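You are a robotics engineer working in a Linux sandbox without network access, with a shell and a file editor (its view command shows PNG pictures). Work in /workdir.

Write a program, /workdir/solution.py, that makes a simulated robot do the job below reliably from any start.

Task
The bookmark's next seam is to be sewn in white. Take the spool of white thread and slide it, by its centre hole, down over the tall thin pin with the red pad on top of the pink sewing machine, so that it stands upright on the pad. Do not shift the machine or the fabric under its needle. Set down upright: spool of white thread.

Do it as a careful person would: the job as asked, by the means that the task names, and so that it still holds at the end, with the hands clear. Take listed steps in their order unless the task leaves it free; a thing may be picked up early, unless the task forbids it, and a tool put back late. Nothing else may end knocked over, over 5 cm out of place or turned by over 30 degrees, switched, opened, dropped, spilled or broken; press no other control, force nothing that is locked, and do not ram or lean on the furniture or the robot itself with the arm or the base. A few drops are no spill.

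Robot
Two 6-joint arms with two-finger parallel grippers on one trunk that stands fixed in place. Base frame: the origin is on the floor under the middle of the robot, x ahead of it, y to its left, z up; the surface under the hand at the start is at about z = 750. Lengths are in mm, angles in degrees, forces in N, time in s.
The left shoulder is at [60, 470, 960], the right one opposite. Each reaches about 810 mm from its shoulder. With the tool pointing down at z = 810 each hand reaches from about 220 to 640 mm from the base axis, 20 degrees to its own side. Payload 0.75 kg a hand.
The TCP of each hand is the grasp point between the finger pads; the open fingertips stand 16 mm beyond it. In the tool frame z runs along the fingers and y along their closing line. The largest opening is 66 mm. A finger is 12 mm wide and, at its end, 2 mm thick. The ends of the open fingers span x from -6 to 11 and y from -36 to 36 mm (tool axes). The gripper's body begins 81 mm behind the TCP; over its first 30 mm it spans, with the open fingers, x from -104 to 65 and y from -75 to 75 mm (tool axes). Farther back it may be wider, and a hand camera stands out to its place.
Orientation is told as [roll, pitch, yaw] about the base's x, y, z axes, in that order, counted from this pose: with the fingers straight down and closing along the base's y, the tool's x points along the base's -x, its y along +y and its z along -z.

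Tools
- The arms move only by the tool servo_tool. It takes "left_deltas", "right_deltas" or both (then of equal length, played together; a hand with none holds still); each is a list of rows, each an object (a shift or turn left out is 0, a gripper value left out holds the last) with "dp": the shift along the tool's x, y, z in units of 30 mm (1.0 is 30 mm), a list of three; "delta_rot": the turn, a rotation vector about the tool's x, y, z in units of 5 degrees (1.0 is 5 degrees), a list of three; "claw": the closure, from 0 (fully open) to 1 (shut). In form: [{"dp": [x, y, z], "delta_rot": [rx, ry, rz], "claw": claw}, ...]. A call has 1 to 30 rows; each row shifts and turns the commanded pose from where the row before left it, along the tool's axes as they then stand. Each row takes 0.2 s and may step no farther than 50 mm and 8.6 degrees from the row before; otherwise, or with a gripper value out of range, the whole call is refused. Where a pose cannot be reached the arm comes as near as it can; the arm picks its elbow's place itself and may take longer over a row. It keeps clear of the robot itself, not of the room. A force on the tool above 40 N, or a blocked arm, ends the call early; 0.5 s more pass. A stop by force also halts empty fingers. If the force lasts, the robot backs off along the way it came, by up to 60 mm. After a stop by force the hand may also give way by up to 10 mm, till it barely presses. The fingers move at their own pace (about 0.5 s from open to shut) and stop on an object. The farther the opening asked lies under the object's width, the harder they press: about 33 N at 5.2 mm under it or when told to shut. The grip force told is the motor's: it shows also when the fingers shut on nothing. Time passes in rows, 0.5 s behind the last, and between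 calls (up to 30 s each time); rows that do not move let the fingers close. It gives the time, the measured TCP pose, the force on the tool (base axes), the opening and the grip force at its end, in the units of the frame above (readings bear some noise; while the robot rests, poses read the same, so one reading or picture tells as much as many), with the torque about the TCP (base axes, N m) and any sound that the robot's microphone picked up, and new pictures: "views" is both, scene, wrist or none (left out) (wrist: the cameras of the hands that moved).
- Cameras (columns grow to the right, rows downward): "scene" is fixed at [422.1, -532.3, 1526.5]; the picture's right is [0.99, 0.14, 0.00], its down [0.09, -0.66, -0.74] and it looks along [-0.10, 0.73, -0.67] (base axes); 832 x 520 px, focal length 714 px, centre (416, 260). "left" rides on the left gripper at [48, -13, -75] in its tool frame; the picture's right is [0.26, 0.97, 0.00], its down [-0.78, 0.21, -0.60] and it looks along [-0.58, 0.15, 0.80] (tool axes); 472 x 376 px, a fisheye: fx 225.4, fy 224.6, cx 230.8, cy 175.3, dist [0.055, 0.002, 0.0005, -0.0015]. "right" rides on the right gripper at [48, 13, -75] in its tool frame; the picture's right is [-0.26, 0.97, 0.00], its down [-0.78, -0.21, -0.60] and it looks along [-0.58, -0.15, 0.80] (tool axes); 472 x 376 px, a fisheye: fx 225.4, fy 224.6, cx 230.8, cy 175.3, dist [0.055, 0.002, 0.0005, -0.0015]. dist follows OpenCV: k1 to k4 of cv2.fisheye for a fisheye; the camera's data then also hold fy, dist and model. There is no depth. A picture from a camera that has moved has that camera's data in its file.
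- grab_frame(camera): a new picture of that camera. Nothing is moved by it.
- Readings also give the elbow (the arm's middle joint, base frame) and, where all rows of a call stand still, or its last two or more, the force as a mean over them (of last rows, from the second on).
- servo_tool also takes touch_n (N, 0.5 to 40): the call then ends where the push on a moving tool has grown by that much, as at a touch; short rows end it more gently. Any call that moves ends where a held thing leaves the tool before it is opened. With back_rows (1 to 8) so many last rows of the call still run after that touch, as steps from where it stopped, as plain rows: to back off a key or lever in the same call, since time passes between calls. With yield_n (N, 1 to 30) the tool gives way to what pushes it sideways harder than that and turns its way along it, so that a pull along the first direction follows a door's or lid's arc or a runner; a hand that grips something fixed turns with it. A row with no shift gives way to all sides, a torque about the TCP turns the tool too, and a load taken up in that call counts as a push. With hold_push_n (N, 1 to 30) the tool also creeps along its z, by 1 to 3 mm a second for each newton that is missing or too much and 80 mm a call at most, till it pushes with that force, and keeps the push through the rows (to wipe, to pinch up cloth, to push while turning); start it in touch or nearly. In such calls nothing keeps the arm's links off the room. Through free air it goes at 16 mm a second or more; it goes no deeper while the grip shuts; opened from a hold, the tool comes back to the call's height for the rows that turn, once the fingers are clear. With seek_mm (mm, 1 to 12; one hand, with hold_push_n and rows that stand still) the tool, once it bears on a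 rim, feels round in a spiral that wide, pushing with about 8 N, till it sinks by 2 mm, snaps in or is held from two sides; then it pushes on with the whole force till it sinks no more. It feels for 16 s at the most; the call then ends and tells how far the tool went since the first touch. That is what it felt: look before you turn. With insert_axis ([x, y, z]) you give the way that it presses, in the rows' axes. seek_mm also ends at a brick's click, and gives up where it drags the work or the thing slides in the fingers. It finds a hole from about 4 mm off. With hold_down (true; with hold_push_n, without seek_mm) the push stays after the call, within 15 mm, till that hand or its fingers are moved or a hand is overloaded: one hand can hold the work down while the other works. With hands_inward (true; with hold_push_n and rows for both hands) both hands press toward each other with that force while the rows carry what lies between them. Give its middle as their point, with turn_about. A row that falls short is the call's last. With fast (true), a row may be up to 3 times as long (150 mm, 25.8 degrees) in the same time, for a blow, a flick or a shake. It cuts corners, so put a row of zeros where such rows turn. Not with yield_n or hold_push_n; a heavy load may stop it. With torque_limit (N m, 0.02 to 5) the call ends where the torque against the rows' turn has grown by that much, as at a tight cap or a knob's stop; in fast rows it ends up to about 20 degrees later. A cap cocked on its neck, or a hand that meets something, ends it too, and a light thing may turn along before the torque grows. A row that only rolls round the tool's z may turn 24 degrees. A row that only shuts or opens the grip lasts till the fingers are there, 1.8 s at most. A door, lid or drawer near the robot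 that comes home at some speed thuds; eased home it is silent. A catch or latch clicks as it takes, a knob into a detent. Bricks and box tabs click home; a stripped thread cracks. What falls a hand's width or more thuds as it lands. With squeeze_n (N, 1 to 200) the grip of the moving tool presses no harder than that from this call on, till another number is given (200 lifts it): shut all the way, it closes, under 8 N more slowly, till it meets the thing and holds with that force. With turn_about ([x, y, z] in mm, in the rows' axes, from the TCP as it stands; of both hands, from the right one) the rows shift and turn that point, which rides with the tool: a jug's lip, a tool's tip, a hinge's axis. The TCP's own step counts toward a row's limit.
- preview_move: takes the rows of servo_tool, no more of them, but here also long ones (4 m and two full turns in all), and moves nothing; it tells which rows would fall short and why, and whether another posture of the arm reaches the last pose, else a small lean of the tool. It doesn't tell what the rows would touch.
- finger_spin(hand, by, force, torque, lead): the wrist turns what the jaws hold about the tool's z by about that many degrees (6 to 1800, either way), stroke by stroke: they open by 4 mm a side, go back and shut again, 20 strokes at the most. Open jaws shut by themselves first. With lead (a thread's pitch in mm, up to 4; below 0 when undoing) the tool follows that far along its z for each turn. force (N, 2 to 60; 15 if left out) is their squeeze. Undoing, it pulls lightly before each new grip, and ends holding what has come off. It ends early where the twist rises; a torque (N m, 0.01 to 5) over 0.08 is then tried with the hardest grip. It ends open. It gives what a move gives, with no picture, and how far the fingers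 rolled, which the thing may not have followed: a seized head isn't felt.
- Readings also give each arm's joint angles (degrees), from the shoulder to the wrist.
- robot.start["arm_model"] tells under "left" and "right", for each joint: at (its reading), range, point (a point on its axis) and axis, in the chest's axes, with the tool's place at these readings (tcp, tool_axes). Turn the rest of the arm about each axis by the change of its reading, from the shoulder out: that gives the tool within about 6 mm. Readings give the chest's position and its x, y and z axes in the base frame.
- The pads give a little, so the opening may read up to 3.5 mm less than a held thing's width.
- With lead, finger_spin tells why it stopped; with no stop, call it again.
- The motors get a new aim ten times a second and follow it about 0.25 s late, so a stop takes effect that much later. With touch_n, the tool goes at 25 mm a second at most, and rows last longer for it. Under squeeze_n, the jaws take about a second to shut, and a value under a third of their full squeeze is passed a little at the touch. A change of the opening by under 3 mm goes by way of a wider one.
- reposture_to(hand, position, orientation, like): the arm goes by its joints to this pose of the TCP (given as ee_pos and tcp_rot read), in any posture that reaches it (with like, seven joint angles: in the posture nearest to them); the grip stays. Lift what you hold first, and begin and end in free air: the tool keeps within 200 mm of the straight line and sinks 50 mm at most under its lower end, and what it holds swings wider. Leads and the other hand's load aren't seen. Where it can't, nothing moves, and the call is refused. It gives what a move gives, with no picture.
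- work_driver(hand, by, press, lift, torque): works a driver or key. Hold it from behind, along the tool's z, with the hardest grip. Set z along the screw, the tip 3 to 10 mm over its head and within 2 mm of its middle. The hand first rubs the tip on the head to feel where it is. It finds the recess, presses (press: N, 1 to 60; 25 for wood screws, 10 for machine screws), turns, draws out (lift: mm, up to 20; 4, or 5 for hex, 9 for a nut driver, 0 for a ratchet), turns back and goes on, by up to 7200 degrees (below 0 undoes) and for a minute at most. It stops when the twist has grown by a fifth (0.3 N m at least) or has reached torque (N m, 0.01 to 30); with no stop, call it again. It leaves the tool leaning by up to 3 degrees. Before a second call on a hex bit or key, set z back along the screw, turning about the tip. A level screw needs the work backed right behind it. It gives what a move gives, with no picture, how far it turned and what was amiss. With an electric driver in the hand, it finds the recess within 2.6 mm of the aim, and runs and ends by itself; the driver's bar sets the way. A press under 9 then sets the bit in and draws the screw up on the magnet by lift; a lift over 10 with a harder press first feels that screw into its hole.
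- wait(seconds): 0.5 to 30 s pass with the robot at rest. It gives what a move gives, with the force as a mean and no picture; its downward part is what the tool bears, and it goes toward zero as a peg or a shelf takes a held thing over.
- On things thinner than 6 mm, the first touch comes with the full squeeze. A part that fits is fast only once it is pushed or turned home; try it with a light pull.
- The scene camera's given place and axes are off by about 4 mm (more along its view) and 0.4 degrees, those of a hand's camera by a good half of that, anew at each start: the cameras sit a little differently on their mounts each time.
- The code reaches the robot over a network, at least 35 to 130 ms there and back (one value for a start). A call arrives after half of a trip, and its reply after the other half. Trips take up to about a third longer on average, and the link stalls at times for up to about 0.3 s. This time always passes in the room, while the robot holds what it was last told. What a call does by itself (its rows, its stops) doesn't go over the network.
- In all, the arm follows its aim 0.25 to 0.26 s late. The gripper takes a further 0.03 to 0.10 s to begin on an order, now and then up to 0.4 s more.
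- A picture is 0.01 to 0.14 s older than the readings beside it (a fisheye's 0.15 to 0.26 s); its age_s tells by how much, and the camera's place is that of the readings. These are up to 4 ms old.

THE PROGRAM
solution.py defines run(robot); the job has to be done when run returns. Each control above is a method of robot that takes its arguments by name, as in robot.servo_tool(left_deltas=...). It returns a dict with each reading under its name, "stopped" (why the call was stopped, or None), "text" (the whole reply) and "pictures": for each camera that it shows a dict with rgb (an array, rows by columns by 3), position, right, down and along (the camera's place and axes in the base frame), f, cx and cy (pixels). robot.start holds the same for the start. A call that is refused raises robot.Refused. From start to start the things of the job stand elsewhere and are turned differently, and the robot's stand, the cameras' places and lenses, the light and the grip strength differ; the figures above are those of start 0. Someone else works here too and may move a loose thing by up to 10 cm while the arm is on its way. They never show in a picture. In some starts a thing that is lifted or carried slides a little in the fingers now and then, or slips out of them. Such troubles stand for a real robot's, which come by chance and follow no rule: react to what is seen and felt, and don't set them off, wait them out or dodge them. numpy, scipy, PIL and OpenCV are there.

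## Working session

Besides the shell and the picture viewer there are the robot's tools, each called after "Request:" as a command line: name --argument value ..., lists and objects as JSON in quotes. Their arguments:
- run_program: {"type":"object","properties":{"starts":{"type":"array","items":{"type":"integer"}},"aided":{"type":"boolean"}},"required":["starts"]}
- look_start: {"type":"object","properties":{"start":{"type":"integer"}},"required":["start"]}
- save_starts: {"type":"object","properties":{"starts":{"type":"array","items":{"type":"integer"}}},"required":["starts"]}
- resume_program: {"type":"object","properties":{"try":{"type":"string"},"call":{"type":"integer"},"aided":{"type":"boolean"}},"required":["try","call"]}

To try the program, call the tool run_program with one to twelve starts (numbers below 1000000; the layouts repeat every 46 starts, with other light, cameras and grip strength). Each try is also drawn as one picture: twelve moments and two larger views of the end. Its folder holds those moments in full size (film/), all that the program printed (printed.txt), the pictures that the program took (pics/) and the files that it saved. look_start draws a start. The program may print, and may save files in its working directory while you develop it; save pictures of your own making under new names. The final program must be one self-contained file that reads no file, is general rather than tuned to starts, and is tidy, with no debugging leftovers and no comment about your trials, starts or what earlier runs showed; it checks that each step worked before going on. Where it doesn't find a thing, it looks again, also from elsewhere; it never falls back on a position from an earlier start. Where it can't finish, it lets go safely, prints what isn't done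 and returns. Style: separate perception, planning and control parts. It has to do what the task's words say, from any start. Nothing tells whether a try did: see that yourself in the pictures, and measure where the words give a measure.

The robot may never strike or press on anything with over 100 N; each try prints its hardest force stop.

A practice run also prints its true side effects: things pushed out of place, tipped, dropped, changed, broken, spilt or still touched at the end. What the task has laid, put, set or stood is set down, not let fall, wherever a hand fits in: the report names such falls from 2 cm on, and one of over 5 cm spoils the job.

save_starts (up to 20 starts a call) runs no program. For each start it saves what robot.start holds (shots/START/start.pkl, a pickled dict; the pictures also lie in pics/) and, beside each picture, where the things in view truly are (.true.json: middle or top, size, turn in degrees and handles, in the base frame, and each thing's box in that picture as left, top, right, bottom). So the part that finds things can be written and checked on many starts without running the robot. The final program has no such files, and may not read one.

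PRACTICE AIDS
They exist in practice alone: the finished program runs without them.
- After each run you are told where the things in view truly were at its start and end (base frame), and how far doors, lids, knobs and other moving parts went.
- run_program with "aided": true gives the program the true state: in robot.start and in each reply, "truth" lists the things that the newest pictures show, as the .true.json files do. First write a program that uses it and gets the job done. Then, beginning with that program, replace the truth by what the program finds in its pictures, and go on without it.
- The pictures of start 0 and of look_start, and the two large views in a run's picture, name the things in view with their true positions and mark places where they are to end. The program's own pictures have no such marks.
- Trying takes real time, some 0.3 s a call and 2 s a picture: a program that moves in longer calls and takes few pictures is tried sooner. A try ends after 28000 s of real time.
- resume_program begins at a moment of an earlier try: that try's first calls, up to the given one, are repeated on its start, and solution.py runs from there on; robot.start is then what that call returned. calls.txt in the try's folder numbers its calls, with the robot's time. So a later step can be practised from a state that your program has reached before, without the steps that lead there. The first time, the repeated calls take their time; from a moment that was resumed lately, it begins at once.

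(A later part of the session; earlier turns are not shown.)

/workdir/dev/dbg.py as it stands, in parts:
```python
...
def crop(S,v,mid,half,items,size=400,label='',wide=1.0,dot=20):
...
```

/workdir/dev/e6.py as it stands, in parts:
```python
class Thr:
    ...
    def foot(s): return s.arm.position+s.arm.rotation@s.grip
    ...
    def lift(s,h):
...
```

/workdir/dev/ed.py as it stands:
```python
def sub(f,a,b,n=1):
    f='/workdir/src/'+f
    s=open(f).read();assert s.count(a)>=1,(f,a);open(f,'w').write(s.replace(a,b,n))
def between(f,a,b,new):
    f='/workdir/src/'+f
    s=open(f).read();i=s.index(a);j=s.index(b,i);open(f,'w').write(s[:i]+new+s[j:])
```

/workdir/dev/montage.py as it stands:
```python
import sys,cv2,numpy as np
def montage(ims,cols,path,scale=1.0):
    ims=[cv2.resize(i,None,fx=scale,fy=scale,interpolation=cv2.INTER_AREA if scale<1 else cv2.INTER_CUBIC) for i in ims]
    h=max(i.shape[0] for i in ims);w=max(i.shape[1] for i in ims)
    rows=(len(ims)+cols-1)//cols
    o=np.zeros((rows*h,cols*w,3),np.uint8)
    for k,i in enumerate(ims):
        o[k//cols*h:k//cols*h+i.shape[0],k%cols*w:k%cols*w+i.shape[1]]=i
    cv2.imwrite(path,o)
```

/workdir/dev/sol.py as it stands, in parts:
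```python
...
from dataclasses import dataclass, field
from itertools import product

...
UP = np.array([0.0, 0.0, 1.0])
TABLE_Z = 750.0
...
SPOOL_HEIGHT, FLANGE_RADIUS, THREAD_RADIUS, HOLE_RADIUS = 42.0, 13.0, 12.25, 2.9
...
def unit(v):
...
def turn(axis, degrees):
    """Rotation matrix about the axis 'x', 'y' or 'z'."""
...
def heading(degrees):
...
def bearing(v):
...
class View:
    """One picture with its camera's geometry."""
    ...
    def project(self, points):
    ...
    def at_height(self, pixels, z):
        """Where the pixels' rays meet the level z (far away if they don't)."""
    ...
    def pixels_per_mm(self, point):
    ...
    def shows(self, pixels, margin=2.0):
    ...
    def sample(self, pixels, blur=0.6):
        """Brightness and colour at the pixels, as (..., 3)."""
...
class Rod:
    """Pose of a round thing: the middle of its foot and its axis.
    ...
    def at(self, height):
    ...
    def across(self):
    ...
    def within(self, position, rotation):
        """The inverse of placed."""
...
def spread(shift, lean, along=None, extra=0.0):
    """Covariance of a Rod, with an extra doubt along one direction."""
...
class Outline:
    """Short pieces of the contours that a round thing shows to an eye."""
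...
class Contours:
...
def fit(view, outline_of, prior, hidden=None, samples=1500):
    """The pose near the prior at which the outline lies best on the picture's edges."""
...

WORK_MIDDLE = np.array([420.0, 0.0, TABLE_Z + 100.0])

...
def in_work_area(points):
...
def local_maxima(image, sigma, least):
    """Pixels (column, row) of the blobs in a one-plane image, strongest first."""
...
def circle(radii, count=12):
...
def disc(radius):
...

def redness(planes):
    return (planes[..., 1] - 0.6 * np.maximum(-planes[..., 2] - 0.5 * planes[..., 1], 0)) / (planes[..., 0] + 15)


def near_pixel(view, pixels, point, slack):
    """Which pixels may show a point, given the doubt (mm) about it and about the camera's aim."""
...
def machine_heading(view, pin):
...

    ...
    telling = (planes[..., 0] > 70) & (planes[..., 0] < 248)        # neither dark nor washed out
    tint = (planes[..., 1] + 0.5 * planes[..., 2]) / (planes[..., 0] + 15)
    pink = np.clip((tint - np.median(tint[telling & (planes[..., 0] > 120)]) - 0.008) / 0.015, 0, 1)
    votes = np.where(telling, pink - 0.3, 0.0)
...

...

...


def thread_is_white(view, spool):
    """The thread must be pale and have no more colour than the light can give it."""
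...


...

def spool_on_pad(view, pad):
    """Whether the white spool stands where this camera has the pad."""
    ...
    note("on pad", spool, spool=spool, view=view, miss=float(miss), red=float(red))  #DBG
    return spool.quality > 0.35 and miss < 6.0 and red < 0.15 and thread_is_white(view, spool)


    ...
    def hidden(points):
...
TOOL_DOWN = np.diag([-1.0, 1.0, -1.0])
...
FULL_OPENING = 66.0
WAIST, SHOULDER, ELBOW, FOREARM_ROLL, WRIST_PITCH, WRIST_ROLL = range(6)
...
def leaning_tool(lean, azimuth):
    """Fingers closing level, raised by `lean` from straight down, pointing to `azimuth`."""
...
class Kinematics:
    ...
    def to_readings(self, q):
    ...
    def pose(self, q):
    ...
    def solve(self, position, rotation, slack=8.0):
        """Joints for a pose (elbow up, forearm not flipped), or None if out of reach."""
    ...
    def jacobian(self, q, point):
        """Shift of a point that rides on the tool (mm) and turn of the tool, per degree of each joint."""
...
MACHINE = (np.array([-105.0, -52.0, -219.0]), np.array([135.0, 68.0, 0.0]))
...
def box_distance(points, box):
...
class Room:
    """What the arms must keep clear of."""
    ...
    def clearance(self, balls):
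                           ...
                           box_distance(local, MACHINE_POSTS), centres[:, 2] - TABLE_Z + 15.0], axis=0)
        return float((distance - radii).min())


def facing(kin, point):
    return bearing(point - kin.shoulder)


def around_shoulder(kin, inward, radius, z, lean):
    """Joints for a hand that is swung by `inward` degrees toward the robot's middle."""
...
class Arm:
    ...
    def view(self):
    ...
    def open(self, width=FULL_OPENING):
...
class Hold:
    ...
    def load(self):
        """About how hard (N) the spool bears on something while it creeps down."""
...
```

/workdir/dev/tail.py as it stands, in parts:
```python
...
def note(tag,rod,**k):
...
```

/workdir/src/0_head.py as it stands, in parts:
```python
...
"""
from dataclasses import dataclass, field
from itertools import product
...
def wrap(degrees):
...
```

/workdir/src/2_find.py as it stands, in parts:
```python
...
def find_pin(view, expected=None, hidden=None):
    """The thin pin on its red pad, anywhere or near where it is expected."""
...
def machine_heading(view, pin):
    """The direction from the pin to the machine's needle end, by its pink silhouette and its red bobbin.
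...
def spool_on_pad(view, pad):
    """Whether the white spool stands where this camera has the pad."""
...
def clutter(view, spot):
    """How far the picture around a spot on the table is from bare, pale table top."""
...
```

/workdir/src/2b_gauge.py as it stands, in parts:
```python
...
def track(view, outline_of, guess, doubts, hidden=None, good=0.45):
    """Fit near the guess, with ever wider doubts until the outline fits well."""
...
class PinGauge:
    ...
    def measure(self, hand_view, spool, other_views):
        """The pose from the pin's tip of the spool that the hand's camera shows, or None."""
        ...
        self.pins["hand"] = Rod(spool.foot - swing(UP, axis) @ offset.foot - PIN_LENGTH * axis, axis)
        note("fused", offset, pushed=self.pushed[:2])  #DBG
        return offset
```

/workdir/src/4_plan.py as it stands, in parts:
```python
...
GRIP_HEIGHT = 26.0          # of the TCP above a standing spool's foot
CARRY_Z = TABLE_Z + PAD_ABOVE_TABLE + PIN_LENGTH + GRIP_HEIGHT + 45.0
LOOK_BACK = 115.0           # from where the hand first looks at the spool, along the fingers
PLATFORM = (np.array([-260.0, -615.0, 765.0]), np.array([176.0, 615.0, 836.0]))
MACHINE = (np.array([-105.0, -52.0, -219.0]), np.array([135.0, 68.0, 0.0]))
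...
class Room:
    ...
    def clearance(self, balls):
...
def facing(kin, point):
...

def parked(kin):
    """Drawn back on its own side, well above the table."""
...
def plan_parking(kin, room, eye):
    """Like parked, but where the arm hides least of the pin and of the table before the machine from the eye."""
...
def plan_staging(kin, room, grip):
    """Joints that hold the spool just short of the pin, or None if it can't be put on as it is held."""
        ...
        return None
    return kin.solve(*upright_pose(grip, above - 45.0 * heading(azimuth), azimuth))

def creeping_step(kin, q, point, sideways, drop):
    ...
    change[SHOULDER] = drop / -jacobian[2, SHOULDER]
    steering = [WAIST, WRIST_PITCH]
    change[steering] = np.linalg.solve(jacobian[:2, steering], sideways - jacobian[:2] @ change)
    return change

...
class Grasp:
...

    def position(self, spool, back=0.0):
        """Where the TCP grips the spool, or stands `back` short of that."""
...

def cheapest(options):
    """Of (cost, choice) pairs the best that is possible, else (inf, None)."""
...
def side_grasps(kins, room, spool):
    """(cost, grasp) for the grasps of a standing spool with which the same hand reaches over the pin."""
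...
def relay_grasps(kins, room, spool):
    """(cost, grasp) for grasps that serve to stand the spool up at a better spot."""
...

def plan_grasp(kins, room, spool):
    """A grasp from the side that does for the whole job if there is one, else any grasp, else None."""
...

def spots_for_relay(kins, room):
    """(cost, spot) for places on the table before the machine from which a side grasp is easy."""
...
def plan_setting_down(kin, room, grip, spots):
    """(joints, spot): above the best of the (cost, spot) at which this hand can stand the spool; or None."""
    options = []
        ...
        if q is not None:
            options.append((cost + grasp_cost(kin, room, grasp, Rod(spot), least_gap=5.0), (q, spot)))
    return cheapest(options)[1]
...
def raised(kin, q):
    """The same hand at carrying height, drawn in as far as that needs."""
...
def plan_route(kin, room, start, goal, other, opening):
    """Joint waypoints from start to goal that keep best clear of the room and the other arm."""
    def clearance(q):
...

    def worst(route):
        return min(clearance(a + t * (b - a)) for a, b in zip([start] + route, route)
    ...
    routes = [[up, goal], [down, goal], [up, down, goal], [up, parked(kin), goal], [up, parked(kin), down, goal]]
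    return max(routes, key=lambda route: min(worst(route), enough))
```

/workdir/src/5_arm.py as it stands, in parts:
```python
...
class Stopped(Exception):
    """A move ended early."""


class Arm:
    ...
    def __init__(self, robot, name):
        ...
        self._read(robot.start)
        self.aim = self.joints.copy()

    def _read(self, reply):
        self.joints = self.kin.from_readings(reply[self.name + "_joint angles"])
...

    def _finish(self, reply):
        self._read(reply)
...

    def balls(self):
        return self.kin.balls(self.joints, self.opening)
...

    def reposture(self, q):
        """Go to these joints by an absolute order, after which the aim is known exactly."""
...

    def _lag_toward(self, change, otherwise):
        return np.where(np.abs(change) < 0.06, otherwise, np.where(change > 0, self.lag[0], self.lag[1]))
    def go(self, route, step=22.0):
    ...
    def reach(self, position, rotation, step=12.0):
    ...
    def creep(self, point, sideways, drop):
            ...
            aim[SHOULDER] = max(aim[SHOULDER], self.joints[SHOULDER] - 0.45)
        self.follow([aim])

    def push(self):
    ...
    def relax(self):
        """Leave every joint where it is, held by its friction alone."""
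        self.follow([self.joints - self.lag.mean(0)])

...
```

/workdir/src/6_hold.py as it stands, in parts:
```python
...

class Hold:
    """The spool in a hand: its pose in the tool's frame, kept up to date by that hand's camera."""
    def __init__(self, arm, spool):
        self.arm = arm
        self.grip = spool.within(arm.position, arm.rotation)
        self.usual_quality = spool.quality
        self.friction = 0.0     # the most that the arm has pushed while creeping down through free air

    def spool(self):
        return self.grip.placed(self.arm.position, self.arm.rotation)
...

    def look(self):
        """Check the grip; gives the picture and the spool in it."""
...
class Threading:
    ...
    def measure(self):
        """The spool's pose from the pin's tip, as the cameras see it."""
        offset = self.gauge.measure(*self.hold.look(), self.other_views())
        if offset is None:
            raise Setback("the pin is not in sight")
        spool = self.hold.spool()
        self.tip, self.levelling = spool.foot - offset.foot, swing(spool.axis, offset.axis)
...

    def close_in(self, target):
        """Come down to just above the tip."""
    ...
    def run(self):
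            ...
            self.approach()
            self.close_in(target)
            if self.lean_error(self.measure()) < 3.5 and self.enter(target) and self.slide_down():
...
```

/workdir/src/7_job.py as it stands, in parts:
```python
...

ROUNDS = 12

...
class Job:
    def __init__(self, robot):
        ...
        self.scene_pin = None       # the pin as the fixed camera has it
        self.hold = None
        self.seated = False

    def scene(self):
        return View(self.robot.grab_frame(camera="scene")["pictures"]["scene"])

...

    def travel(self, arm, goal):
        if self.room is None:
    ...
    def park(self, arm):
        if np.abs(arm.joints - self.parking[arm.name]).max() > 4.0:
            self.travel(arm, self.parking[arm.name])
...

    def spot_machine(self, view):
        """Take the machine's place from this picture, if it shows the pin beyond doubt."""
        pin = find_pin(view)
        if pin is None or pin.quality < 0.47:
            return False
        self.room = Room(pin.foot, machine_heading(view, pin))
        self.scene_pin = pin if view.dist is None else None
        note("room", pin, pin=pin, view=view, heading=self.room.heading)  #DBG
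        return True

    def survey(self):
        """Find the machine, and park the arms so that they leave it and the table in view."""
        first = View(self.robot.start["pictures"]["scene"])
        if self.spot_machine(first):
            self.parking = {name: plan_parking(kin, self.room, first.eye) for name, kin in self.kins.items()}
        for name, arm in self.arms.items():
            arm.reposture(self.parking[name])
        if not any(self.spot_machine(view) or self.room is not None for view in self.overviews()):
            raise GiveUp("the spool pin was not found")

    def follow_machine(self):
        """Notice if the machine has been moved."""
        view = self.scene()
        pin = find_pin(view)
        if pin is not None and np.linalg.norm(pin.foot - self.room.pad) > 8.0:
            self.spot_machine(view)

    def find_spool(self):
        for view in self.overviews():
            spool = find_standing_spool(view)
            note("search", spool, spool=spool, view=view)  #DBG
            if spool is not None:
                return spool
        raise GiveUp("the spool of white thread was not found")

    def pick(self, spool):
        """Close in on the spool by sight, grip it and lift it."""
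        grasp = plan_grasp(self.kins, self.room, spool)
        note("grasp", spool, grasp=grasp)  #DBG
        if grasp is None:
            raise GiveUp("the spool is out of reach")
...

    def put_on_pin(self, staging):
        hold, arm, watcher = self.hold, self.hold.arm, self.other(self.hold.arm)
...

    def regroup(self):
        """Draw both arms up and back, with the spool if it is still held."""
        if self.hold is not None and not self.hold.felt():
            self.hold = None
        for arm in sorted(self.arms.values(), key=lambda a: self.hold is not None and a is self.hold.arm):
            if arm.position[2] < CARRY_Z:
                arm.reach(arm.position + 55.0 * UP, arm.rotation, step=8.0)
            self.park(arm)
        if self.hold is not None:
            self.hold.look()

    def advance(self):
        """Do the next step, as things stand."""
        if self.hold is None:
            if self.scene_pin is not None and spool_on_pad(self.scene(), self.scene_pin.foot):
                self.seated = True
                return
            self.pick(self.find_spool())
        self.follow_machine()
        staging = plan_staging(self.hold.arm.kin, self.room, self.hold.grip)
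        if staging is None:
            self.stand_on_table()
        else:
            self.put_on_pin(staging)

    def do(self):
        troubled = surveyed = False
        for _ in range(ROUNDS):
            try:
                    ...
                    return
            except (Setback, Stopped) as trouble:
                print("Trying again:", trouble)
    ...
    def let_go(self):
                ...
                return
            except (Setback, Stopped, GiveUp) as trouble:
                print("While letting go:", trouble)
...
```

```bash
cd /workdir/dev && python - <<'E'
from ed import *
F='2_find.py'
between(F,'def thread_is_white','def spool_on_pad','''def unlikeness(view, spool):
    """How far the colours inside this outline are from those of a plain spool of white thread."""
    o = Outline(spool, view.eye)
    side = np.array([[spool.at(h) + THREAD_RADIUS * unit(o.front + k * o.side) for h in np.arange(7.0, 36.0, 3.5)]
                     for k in (-0.7, 0.0, 0.7)])
    thread = view.sample(view.project(side), 0.8)
    if thread[..., 0].mean() < 65.0 or np.linalg.norm(tint(thread).mean((0, 1))) > 0.28:
        return np.inf
    if spool.lies():
        return 1.5 * (thread[..., 0].std(1) / thread[..., 0].mean(1)).max()
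    end = view.sample(view.project(spool.at(SPOOL_HEIGHT) + circle([8.0])), 0.8)
    return 1.5 * np.linalg.norm(tint(np.r_[thread.reshape(-1, 3), end]).std(0))


def unlikely_place(view, middles):
    """How much it tells against a spool at these points that they are remote or amid other things."""
    scale = view.focal[0] / np.linalg.norm(middles - view.eye, axis=-1)
    ring = view.sample(view.project(middles)[:, None] + circle([32.0, 40.0], 24)[:, :2] * scale[:, None, None], 1.0)
    look = np.concatenate([np.log(ring[..., :1] + 1.0) / 0.35, tint(ring) / 0.12], -1)
    crowded = (np.linalg.norm(look - np.median(look, 1, keepdims=True), axis=-1) > 1.0).mean(1)
    remote = np.clip(np.linalg.norm((middles - WORK_MIDDLE)[:, :2], axis=1) / 250.0 - 1.3, 0.0, 1.0)
    return 0.4 * crowded + 0.25 * remote


def may_be_spool(view, middles, expected):
    """Which points are near the expected one or, with none expected, in reach and in clear sight."""
    pixels = view.project(middles)
    if expected is not None:
        return near_pixel(view, pixels, expected, 25.0)
    near = np.linalg.norm(middles - view.eye, axis=-1) < view.focal[0] / 0.45
    return in_work_area(middles) & near & view.shows(pixels, 6.0)


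def standing_guesses(view, expected):
    """Poses of a standing spool under each dark hole in a pale end."""
    scale = view.pixels_per_mm(WORK_MIDDLE - 60 * UP if expected is None else expected)
    bright = np.log(cv2.GaussianBlur(view.planes[..., 0], (0, 0), 0.6) + 10)
    holes = cv2.morphologyEx(bright, cv2.MORPH_BLACKHAT, disc(int(4.5 * scale + 1.5)))
    tops = view.at_height(local_maxima(holes, max(scale, 0.8), 0.04), TABLE_Z + SPOOL_HEIGHT)
    tops = tops[may_be_spool(view, tops, expected)]
    if not len(tops):
        return
    rings = view.sample(view.project(tops[:, None] + circle([6.0, 9.0])))[..., 0]
    hole = view.sample(view.project(tops[:, None]), 1.0)[:, 0, 0]
    level = rings.mean(1) + 1.0
    likeness = np.minimum((rings.min(1) - hole) / level, 0.4) - 2.0 * rings.std(1) / level - (level < 90.0)
    for i in np.argsort(-likeness)[:6]:
        if likeness[i] > -0.02:
            cov = doubt_on_table(view, tops[i], 1.5)
            yield Rod(tops[i] - SPOOL_HEIGHT * UP, cov=cov, quality=0.5 * likeness[i])


def lying_guesses(view, expected):
    """Poses of a lying spool at each patch of the table that is about its size and paler than all around it."""
    xs, ys = np.arange(100.0, 850.0, 2.5), np.arange(-700.0, 700.0, 2.5)
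    grid = np.stack(np.broadcast_arrays(xs, ys[:, None], TABLE_Z + FLANGE_RADIUS), -1)
    pixels = view.project(grid)
    bright = np.log(np.where(view.shows(pixels), view.sample(pixels)[..., 0], 255.0) + 10).astype(np.float32)
    ground = cv2.morphologyEx(bright, cv2.MORPH_OPEN, disc(9))
    patches = cv2.morphologyEx(bright - ground, cv2.MORPH_OPEN, disc(2)) * (ground > np.log(80.0))
    columns, rows = local_maxima(patches, 3.0, 0.015).astype(int).T
    keep = may_be_spool(view, grid[rows, columns], expected)
    middles, contrast = grid[rows, columns][keep], patches[rows, columns][keep]
    if not len(middles):
        return
    order = np.argsort(unlikely_place(view, middles) - np.minimum(contrast, 0.2))
    for middle, azimuth in product(middles[order[:5]], (0.0, 45.0, 90.0, 135.0)):
        guess, sideways = Rod(middle - SPOOL_HEIGHT / 2 * heading(azimuth), heading(azimuth)), heading(azimuth + 90.0)
        turning = np.radians(15.0) * np.r_[-SPOOL_HEIGHT / 2 * sideways, sideways @ guess.across()]
        guess.cov = doubt_on_table(view, middle, [4.0, 4.0, 1.5]) + np.outer(turning, turning)
        yield guess


def doubt_on_table(view, point, shift):
    """Covariance of a pose that was placed by its height alone; a hand's camera knows its own pose badly."""
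    sight = point - view.eye
    if view.dist is None:
        return spread(shift, 0.4, sight, 4.0)
    return spread(shift, 5.0, sight, 0.14 * np.linalg.norm(sight))


def find_spool(view, expected=None):
    """The white spool, standing or lying on the table: anywhere, or near the pose in which it is expected."""
    if expected is None:
        guesses, middle = [standing_guesses, lying_guesses], None
    else:
        guesses, middle = [lying_guesses if expected.lies() else standing_guesses], expected.at(SPOOL_HEIGHT / 2)
    best, best_score = None, 0.45
    for guess in chain(*(kind(view, middle) for kind in guesses)):
        if best_score > 0.65 and guess.lies() and not best.lies():
            break
        spool = fit(view, spool_outline, guess, samples=600)
        found = spool.at(SPOOL_HEIGHT / 2)[None]
        if abs(found[0, 2] - guess.at(SPOOL_HEIGHT / 2)[2]) < 42.0 and may_be_spool(view, found, middle):
            score = spool.quality + guess.quality - unlikeness(view, spool)
            if expected is None:
                score -= unlikely_place(view, found)[0]
            if score > best_score:
                best, best_score = spool, score
    note("  score", best, score=float(best_score))  #DBG
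    return best


''')
sub(F,'''def redness(planes):''','''def tint(planes):
    return planes[..., 1:] / (planes[..., :1] + 1.0)


def redness(planes):''')
sub(F,'''    tint = (planes[..., 1] + 0.5 * planes[..., 2]) / (planes[..., 0] + 15)
    pink = np.clip((tint - np.median(tint[telling & (planes[..., 0] > 120)]) - 0.008) / 0.015, 0, 1)''','''    rosy = (planes[..., 1] + 0.5 * planes[..., 2]) / (planes[..., 0] + 15)
    pink = np.clip((rosy - np.median(rosy[telling & (planes[..., 0] > 120)]) - 0.008) / 0.015, 0, 1)''')
sub(F,'red < 0.15 and thread_is_white(view, spool)','red < 0.15 and unlikeness(view, spool) < 0.25')
sub(F,'WORK_MIDDLE = np.array([420.0, 0.0, TABLE_Z + 100.0])','WORK_MIDDLE = np.array([380.0, 0.0, TABLE_Z + 100.0])')
sub('0_head.py','from itertools import product','from itertools import chain, product')
E
cat > x7.py <<'E'
import sys;sys.path.insert(0,'/workdir/dev')
from dbg import *
S=load();SC=[0]
S.note=lambda *a,**k:SC.__setitem__(0,k.get('score'))
from sol import *
for name,pic,T,lies,ex,C in pickle.load(open(f'/tmp/cands{sys.argv[1]}.pkl','rb')):
    v=View(pic);t0=time.time();r=find_spool(v,None if ex is None else Rod(ex));p=v.project(T)
    if name=='d34': lies=False
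    if r is None: res='NONE' if v.shows(p,15) and v.pixels_per_mm(T)>0.55 else 'none'
    else:
        d=np.linalg.norm(r.at(21)-T);res=('ok' if d<(20 if v.dist is None else 75) and r.lies()==lies else 'WRONG')+f' {SC[0]:.2f} d{d:.0f}'
    print(name,'S' if v.dist is None else 'H' if ex is None else 'L',res,f'{time.time()-t0:.1f}s',flush=True)
E
(python x7.py 0 > /tmp/a.txt & python x7.py 1 > /tmp/b.txt; wait); cat /tmp/a.txt /tmp/b.txt > /tmp/c.txt; grep -e WRONG -e NONE /tmp/c.txt | tr '\n' ';'; echo; grep '^d' /tmp/c.txt | grep ' ok' | sort | tr '\n' ';'; echo; grep -v '^d' /tmp/c.txt | grep ' ok' | sort -k4 | head -20 | tr '\n' ';'; awk '{print $2,$3}' /tmp/c.txt | sort | uniq -c
```

```text
d65 H NONE 3.3s;d78 H NONE 3.3s;d78 H WRONG 0.47 d188 3.8s;d34 H NONE 3.3s;d38 S NONE 3.2s;d38 H WRONG 0.52 d285 3.2s;d40 S NONE 4.4s;d40 H NONE 3.5s;016_start78 L NONE 0.1s;d78 H WRONG 0.47 d433 2.4s;d37 H NONE 3.3s;d39 H NONE 3.7s;d39 H NONE 3.5s;d41 H NONE 2.8s;016_start78 L NONE 0.1s;
d34 H ok 0.65 d22 0.2s;d34 H ok 0.67 d58 0.5s;d34 H ok 0.75 d13 0.3s;d34 H ok 0.78 d15 0.2s;d34 S ok 0.82 d5 0.8s;d37 H ok 0.58 d19 3.8s;d37 H ok 0.58 d20 3.6s;d37 H ok 0.61 d32 2.8s;d37 H ok 0.67 d32 3.4s;d37 S ok 0.67 d3 3.3s;d38 H ok 0.58 d9 3.3s;d38 H ok 0.60 d33 4.0s;d38 H ok 0.61 d18 3.4s;d38 H ok 0.65 d5 3.0s;d38 H ok 0.70 d14 3.2s;d39 H ok 0.50 d26 3.3s;d39 H ok 0.58 d22 3.4s;d39 S ok 0.50 d9 3.5s;d40 H ok 0.54 d38 3.5s;d40 H ok 0.63 d6 2.9s;d40 H ok 0.65 d14 3.4s;d40 H ok 0.71 d26 3.4s;d41 H ok 0.74 d24 2.7s;d41 H ok 0.75 d18 3.1s;d65 H ok 0.52 d26 3.4s;d65 H ok 0.61 d33 2.9s;d65 H ok 0.64 d34 3.3s;d65 H ok 0.71 d31 2.7s;d65 S ok 0.61 d5 3.8s;d78 H ok 0.57 d16 2.9s;d78 H ok 0.59 d47 3.2s;d78 H ok 0.61 d24 3.5s;d78 H ok 0.65 d26 3.2s;d78 H ok 0.70 d48 3.1s;d78 S ok 0.47 d5 3.5s;
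s26 S ok 0.50 d7 3.6s;s51 S ok 0.50 d8 3.0s;s6 S ok 0.56 d7 3.6s;s27 S ok 0.57 d5 3.2s;s35 S ok 0.58 d6 3.5s;s37 S ok 0.64 d2 3.3s;s33 S ok 0.66 d7 0.7s;011_start5 L ok 0.67 d31 0.2s;s31 S ok 0.67 d8 0.7s;s24 S ok 0.69 d17 0.5s;s8 S ok 0.69 d2 0.8s;s17 S ok 0.70 d3 0.9s;013_start8 L ok 0.70 d8 0.2s;s52 S ok 0.70 d8 0.6s;s14 S ok 0.71 d4 0.8s;s4 S ok 0.71 d7 0.6s;014_start75 L ok 0.71 d8 0.2s;013_start33 L ok 0.72 d7 0.7s;s0 S ok 0.73 d5 0.8s;s9 S ok 0.74 d1 0.8s;      8 H NONE
      3 H WRONG
     39 H none
     30 H ok
      2 L NONE
      3 L none
     86 L ok
      2 S NONE
      1 S none
     65 S ok
```

```bash
cd /workdir/dev && cat > x8.py <<'E'
import sys;sys.path.insert(0,'/workdir/dev')
from dbg import *
S=load();SC=[0]
S.note=lambda *a,**k:SC.__setitem__(0,k.get('score'))
from sol import *
D=pickle.load(open('/tmp/cands0.pkl','rb'))+pickle.load(open('/tmp/cands1.pkl','rb'))
ims=[]
for name,pic,T,lies,ex,C in D:
    v=View(pic)
    if name in('d38','d40','d78','d39') and v.dist is None:
        G=list(lying_guesses(v,None));print(name,T,[g.at(21)[:2].round() for g in G[::4]])
        for g in G:
            if np.linalg.norm(g.at(21)-T)<25:
                r=fit(v,spool_outline,g,samples=600);print('   ',r.at(21),round(bearing(r.axis)),round(r.quality,2),round(unlikeness(v,r),2),unlikely_place(v,r.at(21)[None]))
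    if name in('d38','d78') and v.dist is not None:
        r=find_spool(v)
        if r is not None and np.linalg.norm(r.at(21)-T)>75: ims.append(crop(S,v,v.project(r.at(21)),70*v.pixels_per_mm(r.foot),[(spool_outline,r)],size=260,label=f'{name} {r.foot.round()}\nq{r.quality:.2f}',dot=10))
cv2.imwrite('/workdir/view/a.png',np.hstack(ims))
E
python x8.py
```

```text
d38 [290. -80. 763.] [array([420., -50.]), array([392.,  45.]), array([400.,   8.]), array([445.,  45.]), array([ 490., -330.])]
d40 [350. -89. 763.] [array([540., 120.]), array([475., 152.]), array([565.,  45.]), array([ 498., -108.]), array([468.,  92.])]
d78 [343.  -2. 763.] [array([540., -35.]), array([342.,   2.]), array([600., -25.]), array([498.,  28.]), array([530.,  95.])]
    [336.27   4.54 761.18] -21 0.23 0.19 [0.]
    [339.7    2.95 760.77] 57 0.28 0.12 [0.]
    [340.57   0.86 759.11] 75 0.5 0.03 [0.]
    [343.32  -0.13 761.73] 116 0.31 0.15 [0.]
d39 [ 279. -112.  763.] [array([560.,  35.]), array([ 285., -100.]), array([585., 168.]), array([468., 185.]), array([615.,  35.])]
    [280.81 -92.29 761.06] -21 0.3 0.18 [0.01]
    [ 281.39 -104.97  758.7 ] 73 0.35 0.1 [0.01]
    [ 281.46 -104.17  758.46] 73 0.54 0.04 [0.]
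    [285.11 -97.12 763.31] 141 0.3 0.18 [0.]
```

View /workdir/view/a.png

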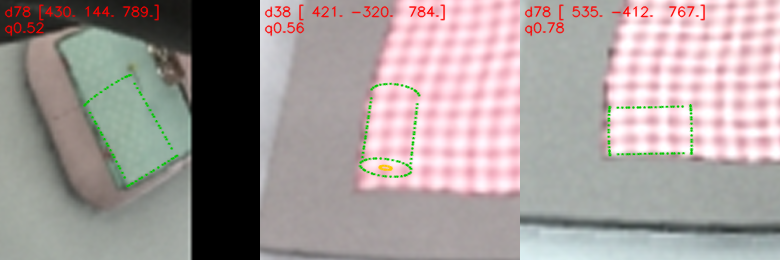

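```bash
cd /workdir/dev && python - <<'E'
from ed import *
F='2_find.py'
between(F,'def unlikeness','def may_be_spool','''def surroundings(view, middles):
    """Brightness and colour in a ring around a spool at each of these points."""
    scale = view.focal[0] / np.linalg.norm(middles - view.eye, axis=-1)
    return view.sample(view.project(middles)[:, None] + circle([32.0, 40.0], 24)[:, :2] * scale[:, None, None], 1.0)


def unlikeness(view, spool):
    """How far the colours inside this outline are from those of a plain spool of white thread."""
    o = Outline(spool, view.eye)
    side = np.array([[spool.at(h) + THREAD_RADIUS * unit(o.front + k * o.side) for h in np.arange(7.0, 36.0, 3.5)]
                     for k in (-0.7, 0.0, 0.7)])
    thread = view.sample(view.project(side), 0.8)
    colour = tint(thread).reshape(-1, 2)
    if thread[..., 0].mean() < 65.0 or np.linalg.norm(colour.mean(0)) > 0.28:
        return np.inf
    if spool.lies():
        table = np.median(tint(surroundings(view, spool.at(SPOOL_HEIGHT / 2)[None])[0]), 0)
        uneven = (thread[..., 0].std(1) / thread[..., 0].mean(1)).max()
        return 1.5 * (uneven + max(np.linalg.norm(colour - table, axis=1).mean() - 0.04, 0.0))
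    end = view.sample(view.project(spool.at(SPOOL_HEIGHT) + circle([8.0])), 0.8)
    return 1.5 * np.linalg.norm(np.r_[colour, tint(end)].std(0))


def unlikely_place(view, middles):
    """How much it tells against a spool at these points that they are remote or amid other things."""
    ring = surroundings(view, middles)
    look = np.concatenate([np.log(ring[..., :1] + 1.0) / 0.3, tint(ring) / 0.08], -1)
    crowded = (np.linalg.norm(look - np.median(look, 1, keepdims=True), axis=-1) > 1.0).mean(1)
    remote = np.clip(np.linalg.norm((middles - WORK_MIDDLE)[:, :2], axis=1) / 250.0 - 1.2, 0.0, 1.0)
    return 0.4 * crowded + 0.25 * remote


''')
sub(F,'def lying_guesses(view, expected):','def lying_guesses(view, expected, hidden):')
sub(F,'''    keep = may_be_spool(view, grid[rows, columns], expected)
    middles, contrast = grid[rows, columns][keep], patches[rows, columns][keep]
    if not len(middles):
        return
''','''    middles, contrast = grid[rows, columns], patches[rows, columns]
    keep = may_be_spool(view, middles, expected) & ~hidden(view.eye, middles)
    if not keep.any():
        return
    middles, contrast = middles[keep], contrast[keep]
''')
between(F,'def find_spool','def spool_on_pad','''def best_spool(view, guesses, expected):
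    """(score, spool) of the guess that comes to fit best; the spool is None if none fits well enough."""
    best = (0.43, None)
    for guess in guesses:
        spool = fit(view, spool_outline, guess, samples=600)
        middle = spool.at(SPOOL_HEIGHT / 2)[None]
        if abs(middle[0, 2] - guess.at(SPOOL_HEIGHT / 2)[2]) < 42.0 and may_be_spool(view, middle, expected):
            score = spool.quality + guess.quality - unlikeness(view, spool)
            if expected is None:
                score -= unlikely_place(view, middle)[0]
            if score > best[0]:
                best = (score, spool)
    note("  score", best[1], score=float(best[0]))  #DBG
    return best


def find_spool(view, hidden, expected=None):
    """The white spool, standing or lying on the table: anywhere, or near the pose in which it is expected."""
    if expected is not None:
        middle = expected.at(SPOOL_HEIGHT / 2)
        guesses = lying_guesses(view, middle, hidden) if expected.lies() else standing_guesses(view, middle)
        return best_spool(view, guesses, middle)[1]
    score, spool = best_spool(view, standing_guesses(view, None), None)
    if score > 0.65:
        return spool
    lying_score, lying = best_spool(view, lying_guesses(view, None, hidden), None)
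    return lying if lying_score > score else spool


''')
sub('0_head.py','from itertools import chain, product','from itertools import product')
sub('4_plan.py','''        return float((distance - radii).min())

''','''        return float((distance - radii).min())

    def hides(self, eye, points):
        """Which of the points are in the machine or behind it, seen from the eye."""
        way = points[:, None] + np.linspace(0.0, 1.0, 40)[:, None] * (eye - points)[:, None]
        return (box_distance((way - self.pad) @ turn("z", self.heading), MACHINE) == 0.0).any(1)

''')
E
cat > x7.py <<'E'
import sys;sys.path.insert(0,'/workdir/dev')
from dbg import *
S=load();SC=[]
S.note=lambda *a,**k:SC.append(k.get('score'))
from sol import *
import re
for name,pic,T,lies,ex,C in pickle.load(open(f'/tmp/cands{sys.argv[1]}.pkl','rb')):
    if len(sys.argv)>2 and name[0]!='d': continue
    room=Room(np.array([2000.,0,969]),90)
    if name[0]=='d':
        L=pickle.load(open(f'/workdir/runs/016_start{name[1:]}/log.pkl','rb'))['log'];room=Room([e for e in L if e['tag']=='room'][-1]['rod'][0],90 if name!='d78' else 112)
    SC.clear();v=View(pic);t0=time.time();r=find_spool(v,room.hides,None if ex is None else Rod(ex));p=v.project(T)
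    if name=='d34': lies=False
    if r is None: res='NONE' if v.shows(p,15) and v.pixels_per_mm(T)>0.55 else 'none'
    else:
        d=np.linalg.norm(r.at(21)-T);res=('ok' if d<(20 if v.dist is None else 75) and r.lies()==lies else 'WRONG')+f' {max(SC):.2f} d{d:.0f}'
    print(name,'S' if v.dist is None else 'H' if ex is None else 'L',res,flush=True)
E
(python x7.py 0 d > /tmp/a.txt & sleep 2; python x7.py 1 d > /tmp/b.txt; wait); cat /tmp/a.txt /tmp/b.txt > /tmp/c.txt; grep -e WRONG -e NONE /tmp/c.txt | tr '\n' ';'; echo; grep '^d' /tmp/c.txt | grep ' ok' | sort | tr '\n' ';'; awk '{print $2,$3}' /tmp/c.txt | sort | uniq -c
```

```text
d65 H NONE;d78 H NONE;d34 H NONE;d38 H WRONG 0.46 d351;d40 H NONE;d37 H NONE;d39 H NONE;d41 H NONE;
d34 H ok 0.65 d22;d34 H ok 0.67 d58;d34 H ok 0.74 d13;d34 H ok 0.77 d15;d34 S ok 0.82 d5;d37 H ok 0.57 d20;d37 H ok 0.58 d19;d37 H ok 0.60 d32;d37 H ok 0.66 d32;d37 S ok 0.66 d3;d38 H ok 0.57 d9;d38 H ok 0.59 d18;d38 H ok 0.60 d33;d38 H ok 0.64 d5;d38 H ok 0.70 d14;d38 S ok 0.65 d3;d39 H ok 0.43 d41;d39 H ok 0.50 d26;d39 H ok 0.57 d22;d39 S ok 0.49 d9;d40 H ok 0.54 d38;d40 H ok 0.63 d6;d40 H ok 0.65 d14;d40 H ok 0.71 d26;d40 S ok 0.53 d3;d41 H ok 0.72 d18;d41 H ok 0.74 d24;d65 H ok 0.48 d33;d65 H ok 0.52 d26;d65 H ok 0.63 d34;d65 H ok 0.70 d31;d65 S ok 0.60 d5;d78 H ok 0.56 d16;d78 H ok 0.59 d47;d78 H ok 0.61 d24;d78 H ok 0.65 d26;d78 H ok 0.70 d48;d78 S ok 0.47 d5;      7 H NONE
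      1 H WRONG
     41 H none
     31 H ok
      1 S none
      7 S ok
```

```bash
cd /workdir/dev && python - <<'E'
from ed import *
F='2_find.py'
sub(F,'''    best = (0.43, None)
''','''    best = (0.43 if view.dist is None or expected is not None else 0.48, None)
''')
# ---- gauge
F='2b_gauge.py'
sub(F,'''        note("fused", offset, pushed=self.pushed[:2])  #DBG
        return offset
''','''        note("fused", offset, pushed=self.pushed[:2])  #DBG
        if offset.foot[2] < 0.0:
            # The spool on the pin can rock the machine: measure from where the pin belongs.
            offset.foot = offset.foot + self.pushed * (1.0 - 0.7 / max(np.linalg.norm(self.pushed), 0.7))
        return offset
''')
# ---- plan
F='4_plan.py'
sub(F,'above - 45.0 * heading(azimuth), azimuth))','above + 6.0 * UP - 55.0 * heading(azimuth), azimuth))')
sub(F,'''    steering = [WAIST, WRIST_PITCH]
    change[steering] = np.linalg.solve(jacobian[:2, steering], sideways - jacobian[:2] @ change)
''','''    steering = jacobian[:2, [WAIST, WRIST_PITCH]]
    change[[WAIST, WRIST_PITCH]] = np.linalg.solve(steering.T @ steering + 0.05 * np.eye(2),
                                                   steering.T @ (sideways - jacobian[:2] @ change))
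''')
between(F,'    def position(self, spool, back=0.0)','def cheapest','''    def oriented(self, spool):
        """A lying spool with that end as its foot which will be down when the hand has raised it."""
        if spool.lies() and spool.axis @ heading(self.azimuth) < 0.0:
            return Rod(spool.at(SPOOL_HEIGHT), -spool.axis, quality=spool.quality)
        return spool

    def position(self, spool, back=0.0):
        """Where the TCP grips the spool, or stands `back` short of that."""
        point = self.oriented(spool).at(GRIP_HEIGHT) + (7.0 if spool.lies() else 0.0) * UP
        return point - back * self.rotation()[:, 2] + 0.15 * back * UP


def grasp_cost(kin, room, grasp, spool, least_gap=10.0):
    """How awkward a grasp is; infinite where it is out of reach or too near to something."""
    places = [grasp.position(spool, back) for back in (0.0, 60.0, LOOK_BACK)] + [grasp.position(spool) + 60 * UP]
    gaps = []
    for place in places:
        q = kin.solve(place, grasp.rotation(), slack=14.0)
        if q is None:
            return np.inf
        gaps.append(room.clearance(kin.balls(q, grasp.opening)))
        if gaps[-1] < least_gap:
            return np.inf
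    wrist = places[0] - kin.hand * grasp.rotation()[:, 2]
    swerve = abs(wrap(grasp.azimuth - facing(kin, wrist)))
    tightness = max(24.0 - min(gaps), 0.0) / 4.0 + max(BLIND_GAP - gaps[2], 0.0) / 25.0
    return (swerve / (25.0 if grasp.lean > 40.0 else 100.0) + tightness
            + max(np.linalg.norm(wrist - kin.shoulder) - 560.0, 0.0) / 30.0 + (FULL_OPENING - grasp.opening) / 20.0)


''')
sub(F,'''PLATFORM = (''','''BLIND_GAP = 45.0            # the clearance wanted where the hand moves by its readings alone
PLATFORM = (''')
between(F,'def plan_grasp','def spots_for_relay','''def plan_grasp(kins, room, spool, failed):
    """A grasp from the side that does for the whole job if there is one, else any; unlike those that failed."""
    def untried(options):
        for cost, grasp in options:
            turns = [abs(wrap(grasp.azimuth - old.azimuth)) for old in failed if old.hand == grasp.hand]
            yield cost + sum(3.0 if angle < 25.0 else 0.8 for angle in turns), grasp

    cost, grasp = (np.inf, None) if spool.lies() else cheapest(untried(side_grasps(kins, room, spool)))
    return grasp if cost < 5.5 else cheapest(untried(relay_grasps(kins, room, spool)))[1] or grasp


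''')
sub(F,'''    """(joints, spot): above the best of the (cost, spot) at which this hand can stand the spool; or None."""''','''    """Joints above the best of the (cost, spot) at which this hand can stand the spool, or None."""''')
sub(F,'least_gap=5.0), (q, spot)))','least_gap=5.0), q))')
between(F,'    def worst(route):','\n\n\n' if False else '    return max(routes','''    ends = [(kin.pose(q)[0], clearance(q) - 3.0) for q in (start, goal)]

    def shortfall(q):
        place = kin.pose(q)[0]
        return min(BLIND_GAP, *(gap + 0.15 * np.linalg.norm(place - end) for end, gap in ends)) - clearance(q)

    def worst(route):
        return max(0.0, *(shortfall(a + t * (b - a)) for a, b in zip([start] + route, route)
                          for t in np.linspace(0, 1, 3 + int(np.abs(b - a).max() / 3))))

    if worst([goal]) == 0.0:
        return [goal]
    up, down = raised(kin, start), raised(kin, goal)
    routes = [[goal], [up, goal], [down, goal], [up, down, goal], [up, parked(kin), goal],
              [up, parked(kin), down, goal]]
''')
sub(F,'    return max(routes, key=lambda route: min(worst(route), enough))','    return min(routes, key=lambda route: worst(route) + 0.5 * len(route))')
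# ---- arm
F='5_arm.py'
sub(F,'''    """A move ended early."""
''','''    """A move ended early, or not where it should."""


class OutOfReach(Stopped):
    """A move was not begun, as the arm could not follow it."""
''')
sub(F,'''        self.aim = self.joints.copy()

    def _read''','''        self.aim = self.joints.copy()       # the joints of the commanded pose
        self.aim_known = False

    def _read''')
between(F,'    def _finish','    def balls','''    def _lose_aim(self, reason):
        self.aim, self.aim_known = self.joints.copy(), False
        raise Stopped(reason)

    def _finish(self, reply):
        self._read(reply)
        note("arm", None, arm=self, reply=reply)  #DBG
        if reply["stopped"] or "out of reach" in reply["text"]:
            self._lose_aim(reply["stopped"] or f"the {self.name} arm fell short")

    def _servo(self, rows, **options):
        self._finish(self.robot.servo_tool(**{self.name + "_deltas": rows}, **options))

''')
between(F,'    def reposture','    def _lag_toward','''    def reposture(self, route):
        """Go through joint waypoints by absolute orders, after which the aim is known exactly."""
        for q in route:
            position, rotation = self.kin.pose(q)
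            angles = Rotation.from_matrix(rotation @ TOOL_DOWN).as_euler("xyz", degrees=True)
            try:
                reply = self.robot.reposture_to(hand=self.name, position=position.tolist(),
                                                orientation=angles.tolist(), like=self.kin.to_readings(q))
            except self.robot.Refused:
                self.follow([q])
            else:
                self.aim, self.aim_known = q.copy(), True
                self._finish(reply)

    def _rows(self, aims, step):
        """(row, aim after it) for leading the aim through joint waypoints, about `step` mm a row."""
        position, rotation = self.kin.pose(self.aim)
        for a, b in zip([self.aim] + aims, aims):
            way = [self.kin.pose(a + t * (b - a)) for t in np.linspace(0, 1, 9)]
            length = max(np.linalg.norm(p1 - p0) for (p0, _), (p1, _) in zip(way, way[1:])) * 8
            spin = max(Rotation.from_matrix(r0.T @ r1).magnitude() for (_, r0), (_, r1) in zip(way, way[1:])) * 8
            count = int(max(length / step, np.degrees(spin) / 7.0, np.abs(b - a).max() / 9.0)) + 1
            for t in np.arange(1, count + 1) / count:
                p, r = self.kin.pose(a + t * (b - a))
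                twist = Rotation.from_matrix(rotation.T @ r).as_rotvec(degrees=True)
                shift = rotation.T @ (p - position)
                yield {"dp": (shift / 30.0).tolist(), "delta_rot": (twist / 5.0).tolist()}, a + t * (b - a)
                position, rotation = p, r
        yield {}, aims[-1].copy()

    def follow(self, aims, step=22.0, preview=True):
        """Lead the aim through joint waypoints, and check that the arm has followed."""
        steps = list(self._rows(aims, step))
        for first in range(0, len(steps), 30):
            rows, passed = (list(part) for part in zip(*steps[first:first + 30]))
            if preview and "fall short" in self.robot.preview_move(**{self.name + "_deltas": rows})["text"]:
                raise OutOfReach(f"the {self.name} arm can't go that way")
            self.aim = passed[-1]
            self._servo(rows)
        if np.any(np.abs(self.joints - self.aim) > [4.0, 7.0, 6.0, 40.0, 8.0, 40.0]):
            self._lose_aim(f"the {self.name} arm has strayed")

''')
sub(F,'''        self.follow([aim])
''','''        self.follow([aim], preview=False)
''')
sub(F,'self.follow([self.joints - self.lag.mean(0)])','self.follow([self.joints - self.lag.mean(0)], preview=False)')
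# ---- hold
F='6_hold.py'
sub(F,'''        self.usual_quality = spool.quality
''','''        self.usual_quality = spool.quality
        self.seen = True        # whether the last look showed it clearly
        self.lifted_at = arm.joints
''')
sub(F,'''    def look(self):''','''    def lift(self):
        self.arm.shut(FIRM_GRIP)
        if not self.felt():
            raise Setback("the grip missed the spool")
        self.arm.reach(self.arm.position + 40.0 * UP, self.arm.rotation)
        self.lifted_at = self.arm.joints

    def look(self):''')
sub(F,'''        self.grip = spool.within(arm.position, arm.rotation)
        note("held"''','''        self.seen = spool.quality > 0.3
        if self.seen:
            self.grip = spool.within(arm.position, arm.rotation)
        note("held"''')
sub(F,'''        offset = self.gauge.measure(*self.hold.look(), self.other_views())
        if offset is None:
            raise Setback("the pin is not in sight")
''','''        view, spool = self.hold.look()
        offset = self.gauge.measure(view, spool, self.other_views()) if self.hold.seen else None
        if offset is None:
            raise Setback("the spool and the pin are not both in sight")
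''')
# ---- job
F='7_job.py'
sub(F,'''        self.hold = None
        self.seated = False

''','''        self.hold = None
        self.failures = []          # (grasp, place of the spool) of the picks that did not work
        self.seated = False

''')
between(F,'    def travel','    def park','''    def route(self, arm, goal):
        if self.room is None:
            return [goal]
        return plan_route(arm.kin, self.room, arm.joints, goal, self.other(arm).balls(), arm.opening)

    def travel(self, arm, goal):
        if arm.aim_known:
            with suppress(OutOfReach):
                return arm.go(self.route(arm, goal))
        arm.reposture(self.route(arm, goal))

''')
sub(F,'''        if np.abs(arm.joints - self.parking[arm.name]).max() > 4.0:''','''        if not arm.aim_known or np.abs(arm.joints - self.parking[arm.name]).max() > 4.0:''')
between(F,'    def spot_machine','    def put_on_pin','''    def spot_machine(self, view):
        """Take the machine's place from this picture, if it shows the pin clearly or where another one did."""
        pin = find_pin(view)
        if pin is None:
            return False
        confirmed = self.room is not None and np.linalg.norm(pin.foot - self.room.pad) < 70.0
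        if pin.quality < (0.38 if confirmed else 0.47):
            return False
        self.room = Room(pin.foot, machine_heading(view, pin))
        self.scene_pin = pin if view.dist is None else None
        note("room", pin, pin=pin, view=view, heading=self.room.heading)  #DBG
        return True

    def survey(self):
        """Find the machine, and park the arms so that they leave it and the table in view."""
        first = View(self.robot.start["pictures"]["scene"])
        if not self.spot_machine(first):
            for arm in self.arms.values():
                self.park(arm)
            if not any(self.spot_machine(view) for view in self.overviews()):
                raise GiveUp("the spool pin was not found")
        self.parking = {name: plan_parking(kin, self.room, first.eye) for name, kin in self.kins.items()}
        for arm in self.arms.values():
            self.park(arm)
        self.spot_machine(self.scene())

    def follow_machine(self):
        """Notice if the machine has been moved."""
        view = self.scene()
        pin = find_pin(view)
        if pin is not None and np.linalg.norm(pin.foot - self.room.pad) > 8.0:
            self.spot_machine(view)

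    def search_spool(self):
        for view in self.overviews():
            spool = find_spool(view, self.room.hides)
            note("search", spool, spool=spool, view=view)  #DBG
            if spool is not None:
                return spool
        raise GiveUp("the spool of white thread was not found")

    def pick(self, spool):
        """Close in on the spool by sight, grip it and lift it."""
        failed = [grasp for grasp, place in self.failures if np.linalg.norm(place - spool.at(SPOOL_HEIGHT / 2)) < 20.0]
        grasp = plan_grasp(self.kins, self.room, spool, failed)
        note("grasp", spool, grasp=grasp)  #DBG
        if grasp is None:
            raise GiveUp("the spool is out of reach")
        self.failures.append((grasp, spool.at(SPOOL_HEIGHT / 2)))
        arm = self.arms[grasp.hand]
        self.park(self.other(arm))
        arm.open(grasp.opening)
        self.travel(arm, arm.kin.solve(grasp.position(spool, LOOK_BACK), grasp.rotation()))
        view = arm.view()
        spool = find_spool(view, self.room.hides, spool)
        note("look", spool, spool=spool, view=view)  #DBG
        if spool is None:
            raise Setback("the spool is no longer where it was")
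        self.hold = Hold(arm, close_in(arm, grasp, spool))
        self.hold.lift()
        self.failures.pop()

    def set_down(self):
        """Stand the spool on a free spot from which it can be gripped well, or else put it back as it was."""
        hold, arm = self.hold, self.hold.arm
        self.park(arm)
        hold.look()
        view = self.scene()
        spots = [(cost + 20.0 * clutter(view, spot), spot) for cost, spot in spots_for_relay(self.kins, self.room)]
        above = plan_setting_down(arm.kin, self.room, hold.grip, spots) if hold.seen else None
        note("relay", None, above=above, spots=[(round(c, 1), s[:2].round()) for c, s in spots])  #DBG
        self.travel(arm, hold.lifted_at if above is None else above)
        if above is not None and hold.look()[1].axis[2] < np.cos(np.radians(8.0)):
            raise Setback("the spool has slid in the fingers")
        hold.lower_to_table()
        self.hold = None
        hold.release()
        self.park(arm)

''')
between(F,'    def regroup','    def do(','''    def regroup(self):
        """Draw both arms up and back, with the spool if it is still held."""
        if self.hold is not None and self.hold.felt():
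            self.hold.arm.shut(FIRM_GRIP)
        if self.hold is not None and not self.hold.felt():
            self.hold = None
        for arm in sorted(self.arms.values(), key=lambda a: self.hold is not None and a is self.hold.arm):
            if arm.position[2] < CARRY_Z:
                with suppress(OutOfReach):
                    arm.reach(arm.position + 55.0 * UP, arm.rotation, step=8.0)
            self.park(arm)

    def advance(self):
        """Do the next step, as things stand."""
        if self.hold is None:
            if self.scene_pin is not None and spool_on_pad(self.scene(), self.scene_pin.foot):
                self.seated = True
                return
            self.pick(self.search_spool())
        self.hold.look()
        self.follow_machine()
        staging = plan_staging(self.hold.arm.kin, self.room, self.hold.grip) if self.hold.seen else None
        if staging is None:
            self.set_down()
        else:
            self.put_on_pin(staging)

''')
sub(F,'''                    self.stand_on_table()
                return''','''                    self.set_down()
                return''')
sub(F,"except (Setback, Stopped, GiveUp) as trouble:","except (Setback, Stopped) as trouble:")
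sub(F,'ROUNDS = 12','ROUNDS = 14')
sub('0_head.py','from dataclasses','from contextlib import suppress\nfrom dataclasses')
sub('6_hold.py','''class Hold:''','''def close_in(arm, grasp, spool):
    """Bring the open fingers round the spool, step by step and by sight; gives the spool as last seen."""
    spool = grasp.oriented(spool)
    if spool.lies():
        grasp = replace(grasp, azimuth=bearing(spool.axis))
    for back in (70.0, 35.0, 0.0, 0.0, 0.0):
        if np.linalg.norm(grasp.position(spool) - arm.position) < 2.5:
            break
        arm.reach(grasp.position(spool, back), grasp.rotation())
        view = arm.view()
        sight = spool.foot - view.eye
        doubts = [spread(shift, lean, sight, shift + 1.0) for shift, lean in ((2.0, 2.0), (5.0, 3.0), (9.0, 3.0))]
        spool = track(view, spool_outline, spool, doubts)
        note("near", spool, spool=spool, view=view, miss=grasp.position(spool) - arm.position)  #DBG
        if spool.quality < 0.35:
            raise Setback("the spool is no longer where it was")
    if np.linalg.norm(grasp.position(spool) - arm.position) > 7.0:
        raise Setback("the hand did not reach the spool")
    return spool


class Hold:''')
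sub('6_hold.py','''    def close_in(self, target):''','''    def come_down(self, target):''')
sub('6_hold.py','self.close_in(target)','self.come_down(target)')
sub('0_head.py','import dataclass, field','import dataclass, field, replace')
E
cat > drop.py <<'E'
_pick=Job.pick;_DROPS=[1]
def _pick2(self,spool):
    _pick(self,spool)
    if _DROPS[0]:
        _DROPS[0]-=1
        arm=self.hold.arm
        rng=np.random.default_rng(int(abs(spool.foot[1])*10))
        az=bearing(arm.rotation[:,2])
        with suppress(OutOfReach):
            arm.reach(arm.position+10*UP,leaning_tool(10,az))
            arm.reach(arm.position-25*UP,leaning_tool(-5,az+rng.uniform(-70,70)))
        arm.open()
        note('DROPPED',None)
        raise Setback('test drop')
Job.pick=_pick2
E
cd .. && ./build.sh dev; sed -n '/^def plan_route/,/^# ---/p' src/4_plan.py
```

```text
def plan_route(kin, room, start, goal, other, opening):
    """Joint waypoints from start to goal that keep best clear of the room and the other arm."""
    def clearance(q):
        balls = kin.balls(q, opening)
        return min(room.clearance(balls), ball_gap(balls, other))

    ends = [(kin.pose(q)[0], clearance(q) - 3.0) for q in (start, goal)]

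    def shortfall(q):
        place = kin.pose(q)[0]
        return min(BLIND_GAP, *(gap + 0.15 * np.linalg.norm(place - end) for end, gap in ends)) - clearance(q)

    def worst(route):
        return max(0.0, *(shortfall(a + t * (b - a)) for a, b in zip([start] + route, route)
                          for t in np.linspace(0, 1, 3 + int(np.abs(b - a).max() / 3))))

    if worst([goal]) == 0.0:
        return [goal]
    up, down = raised(kin, start), raised(kin, goal)
    routes = [[goal], [up, goal], [down, goal], [up, down, goal], [up, parked(kin), goal],
              [up, parked(kin), down, goal]]
    return min(routes, key=lambda route: worst(route) + 0.5 * len(route))
```

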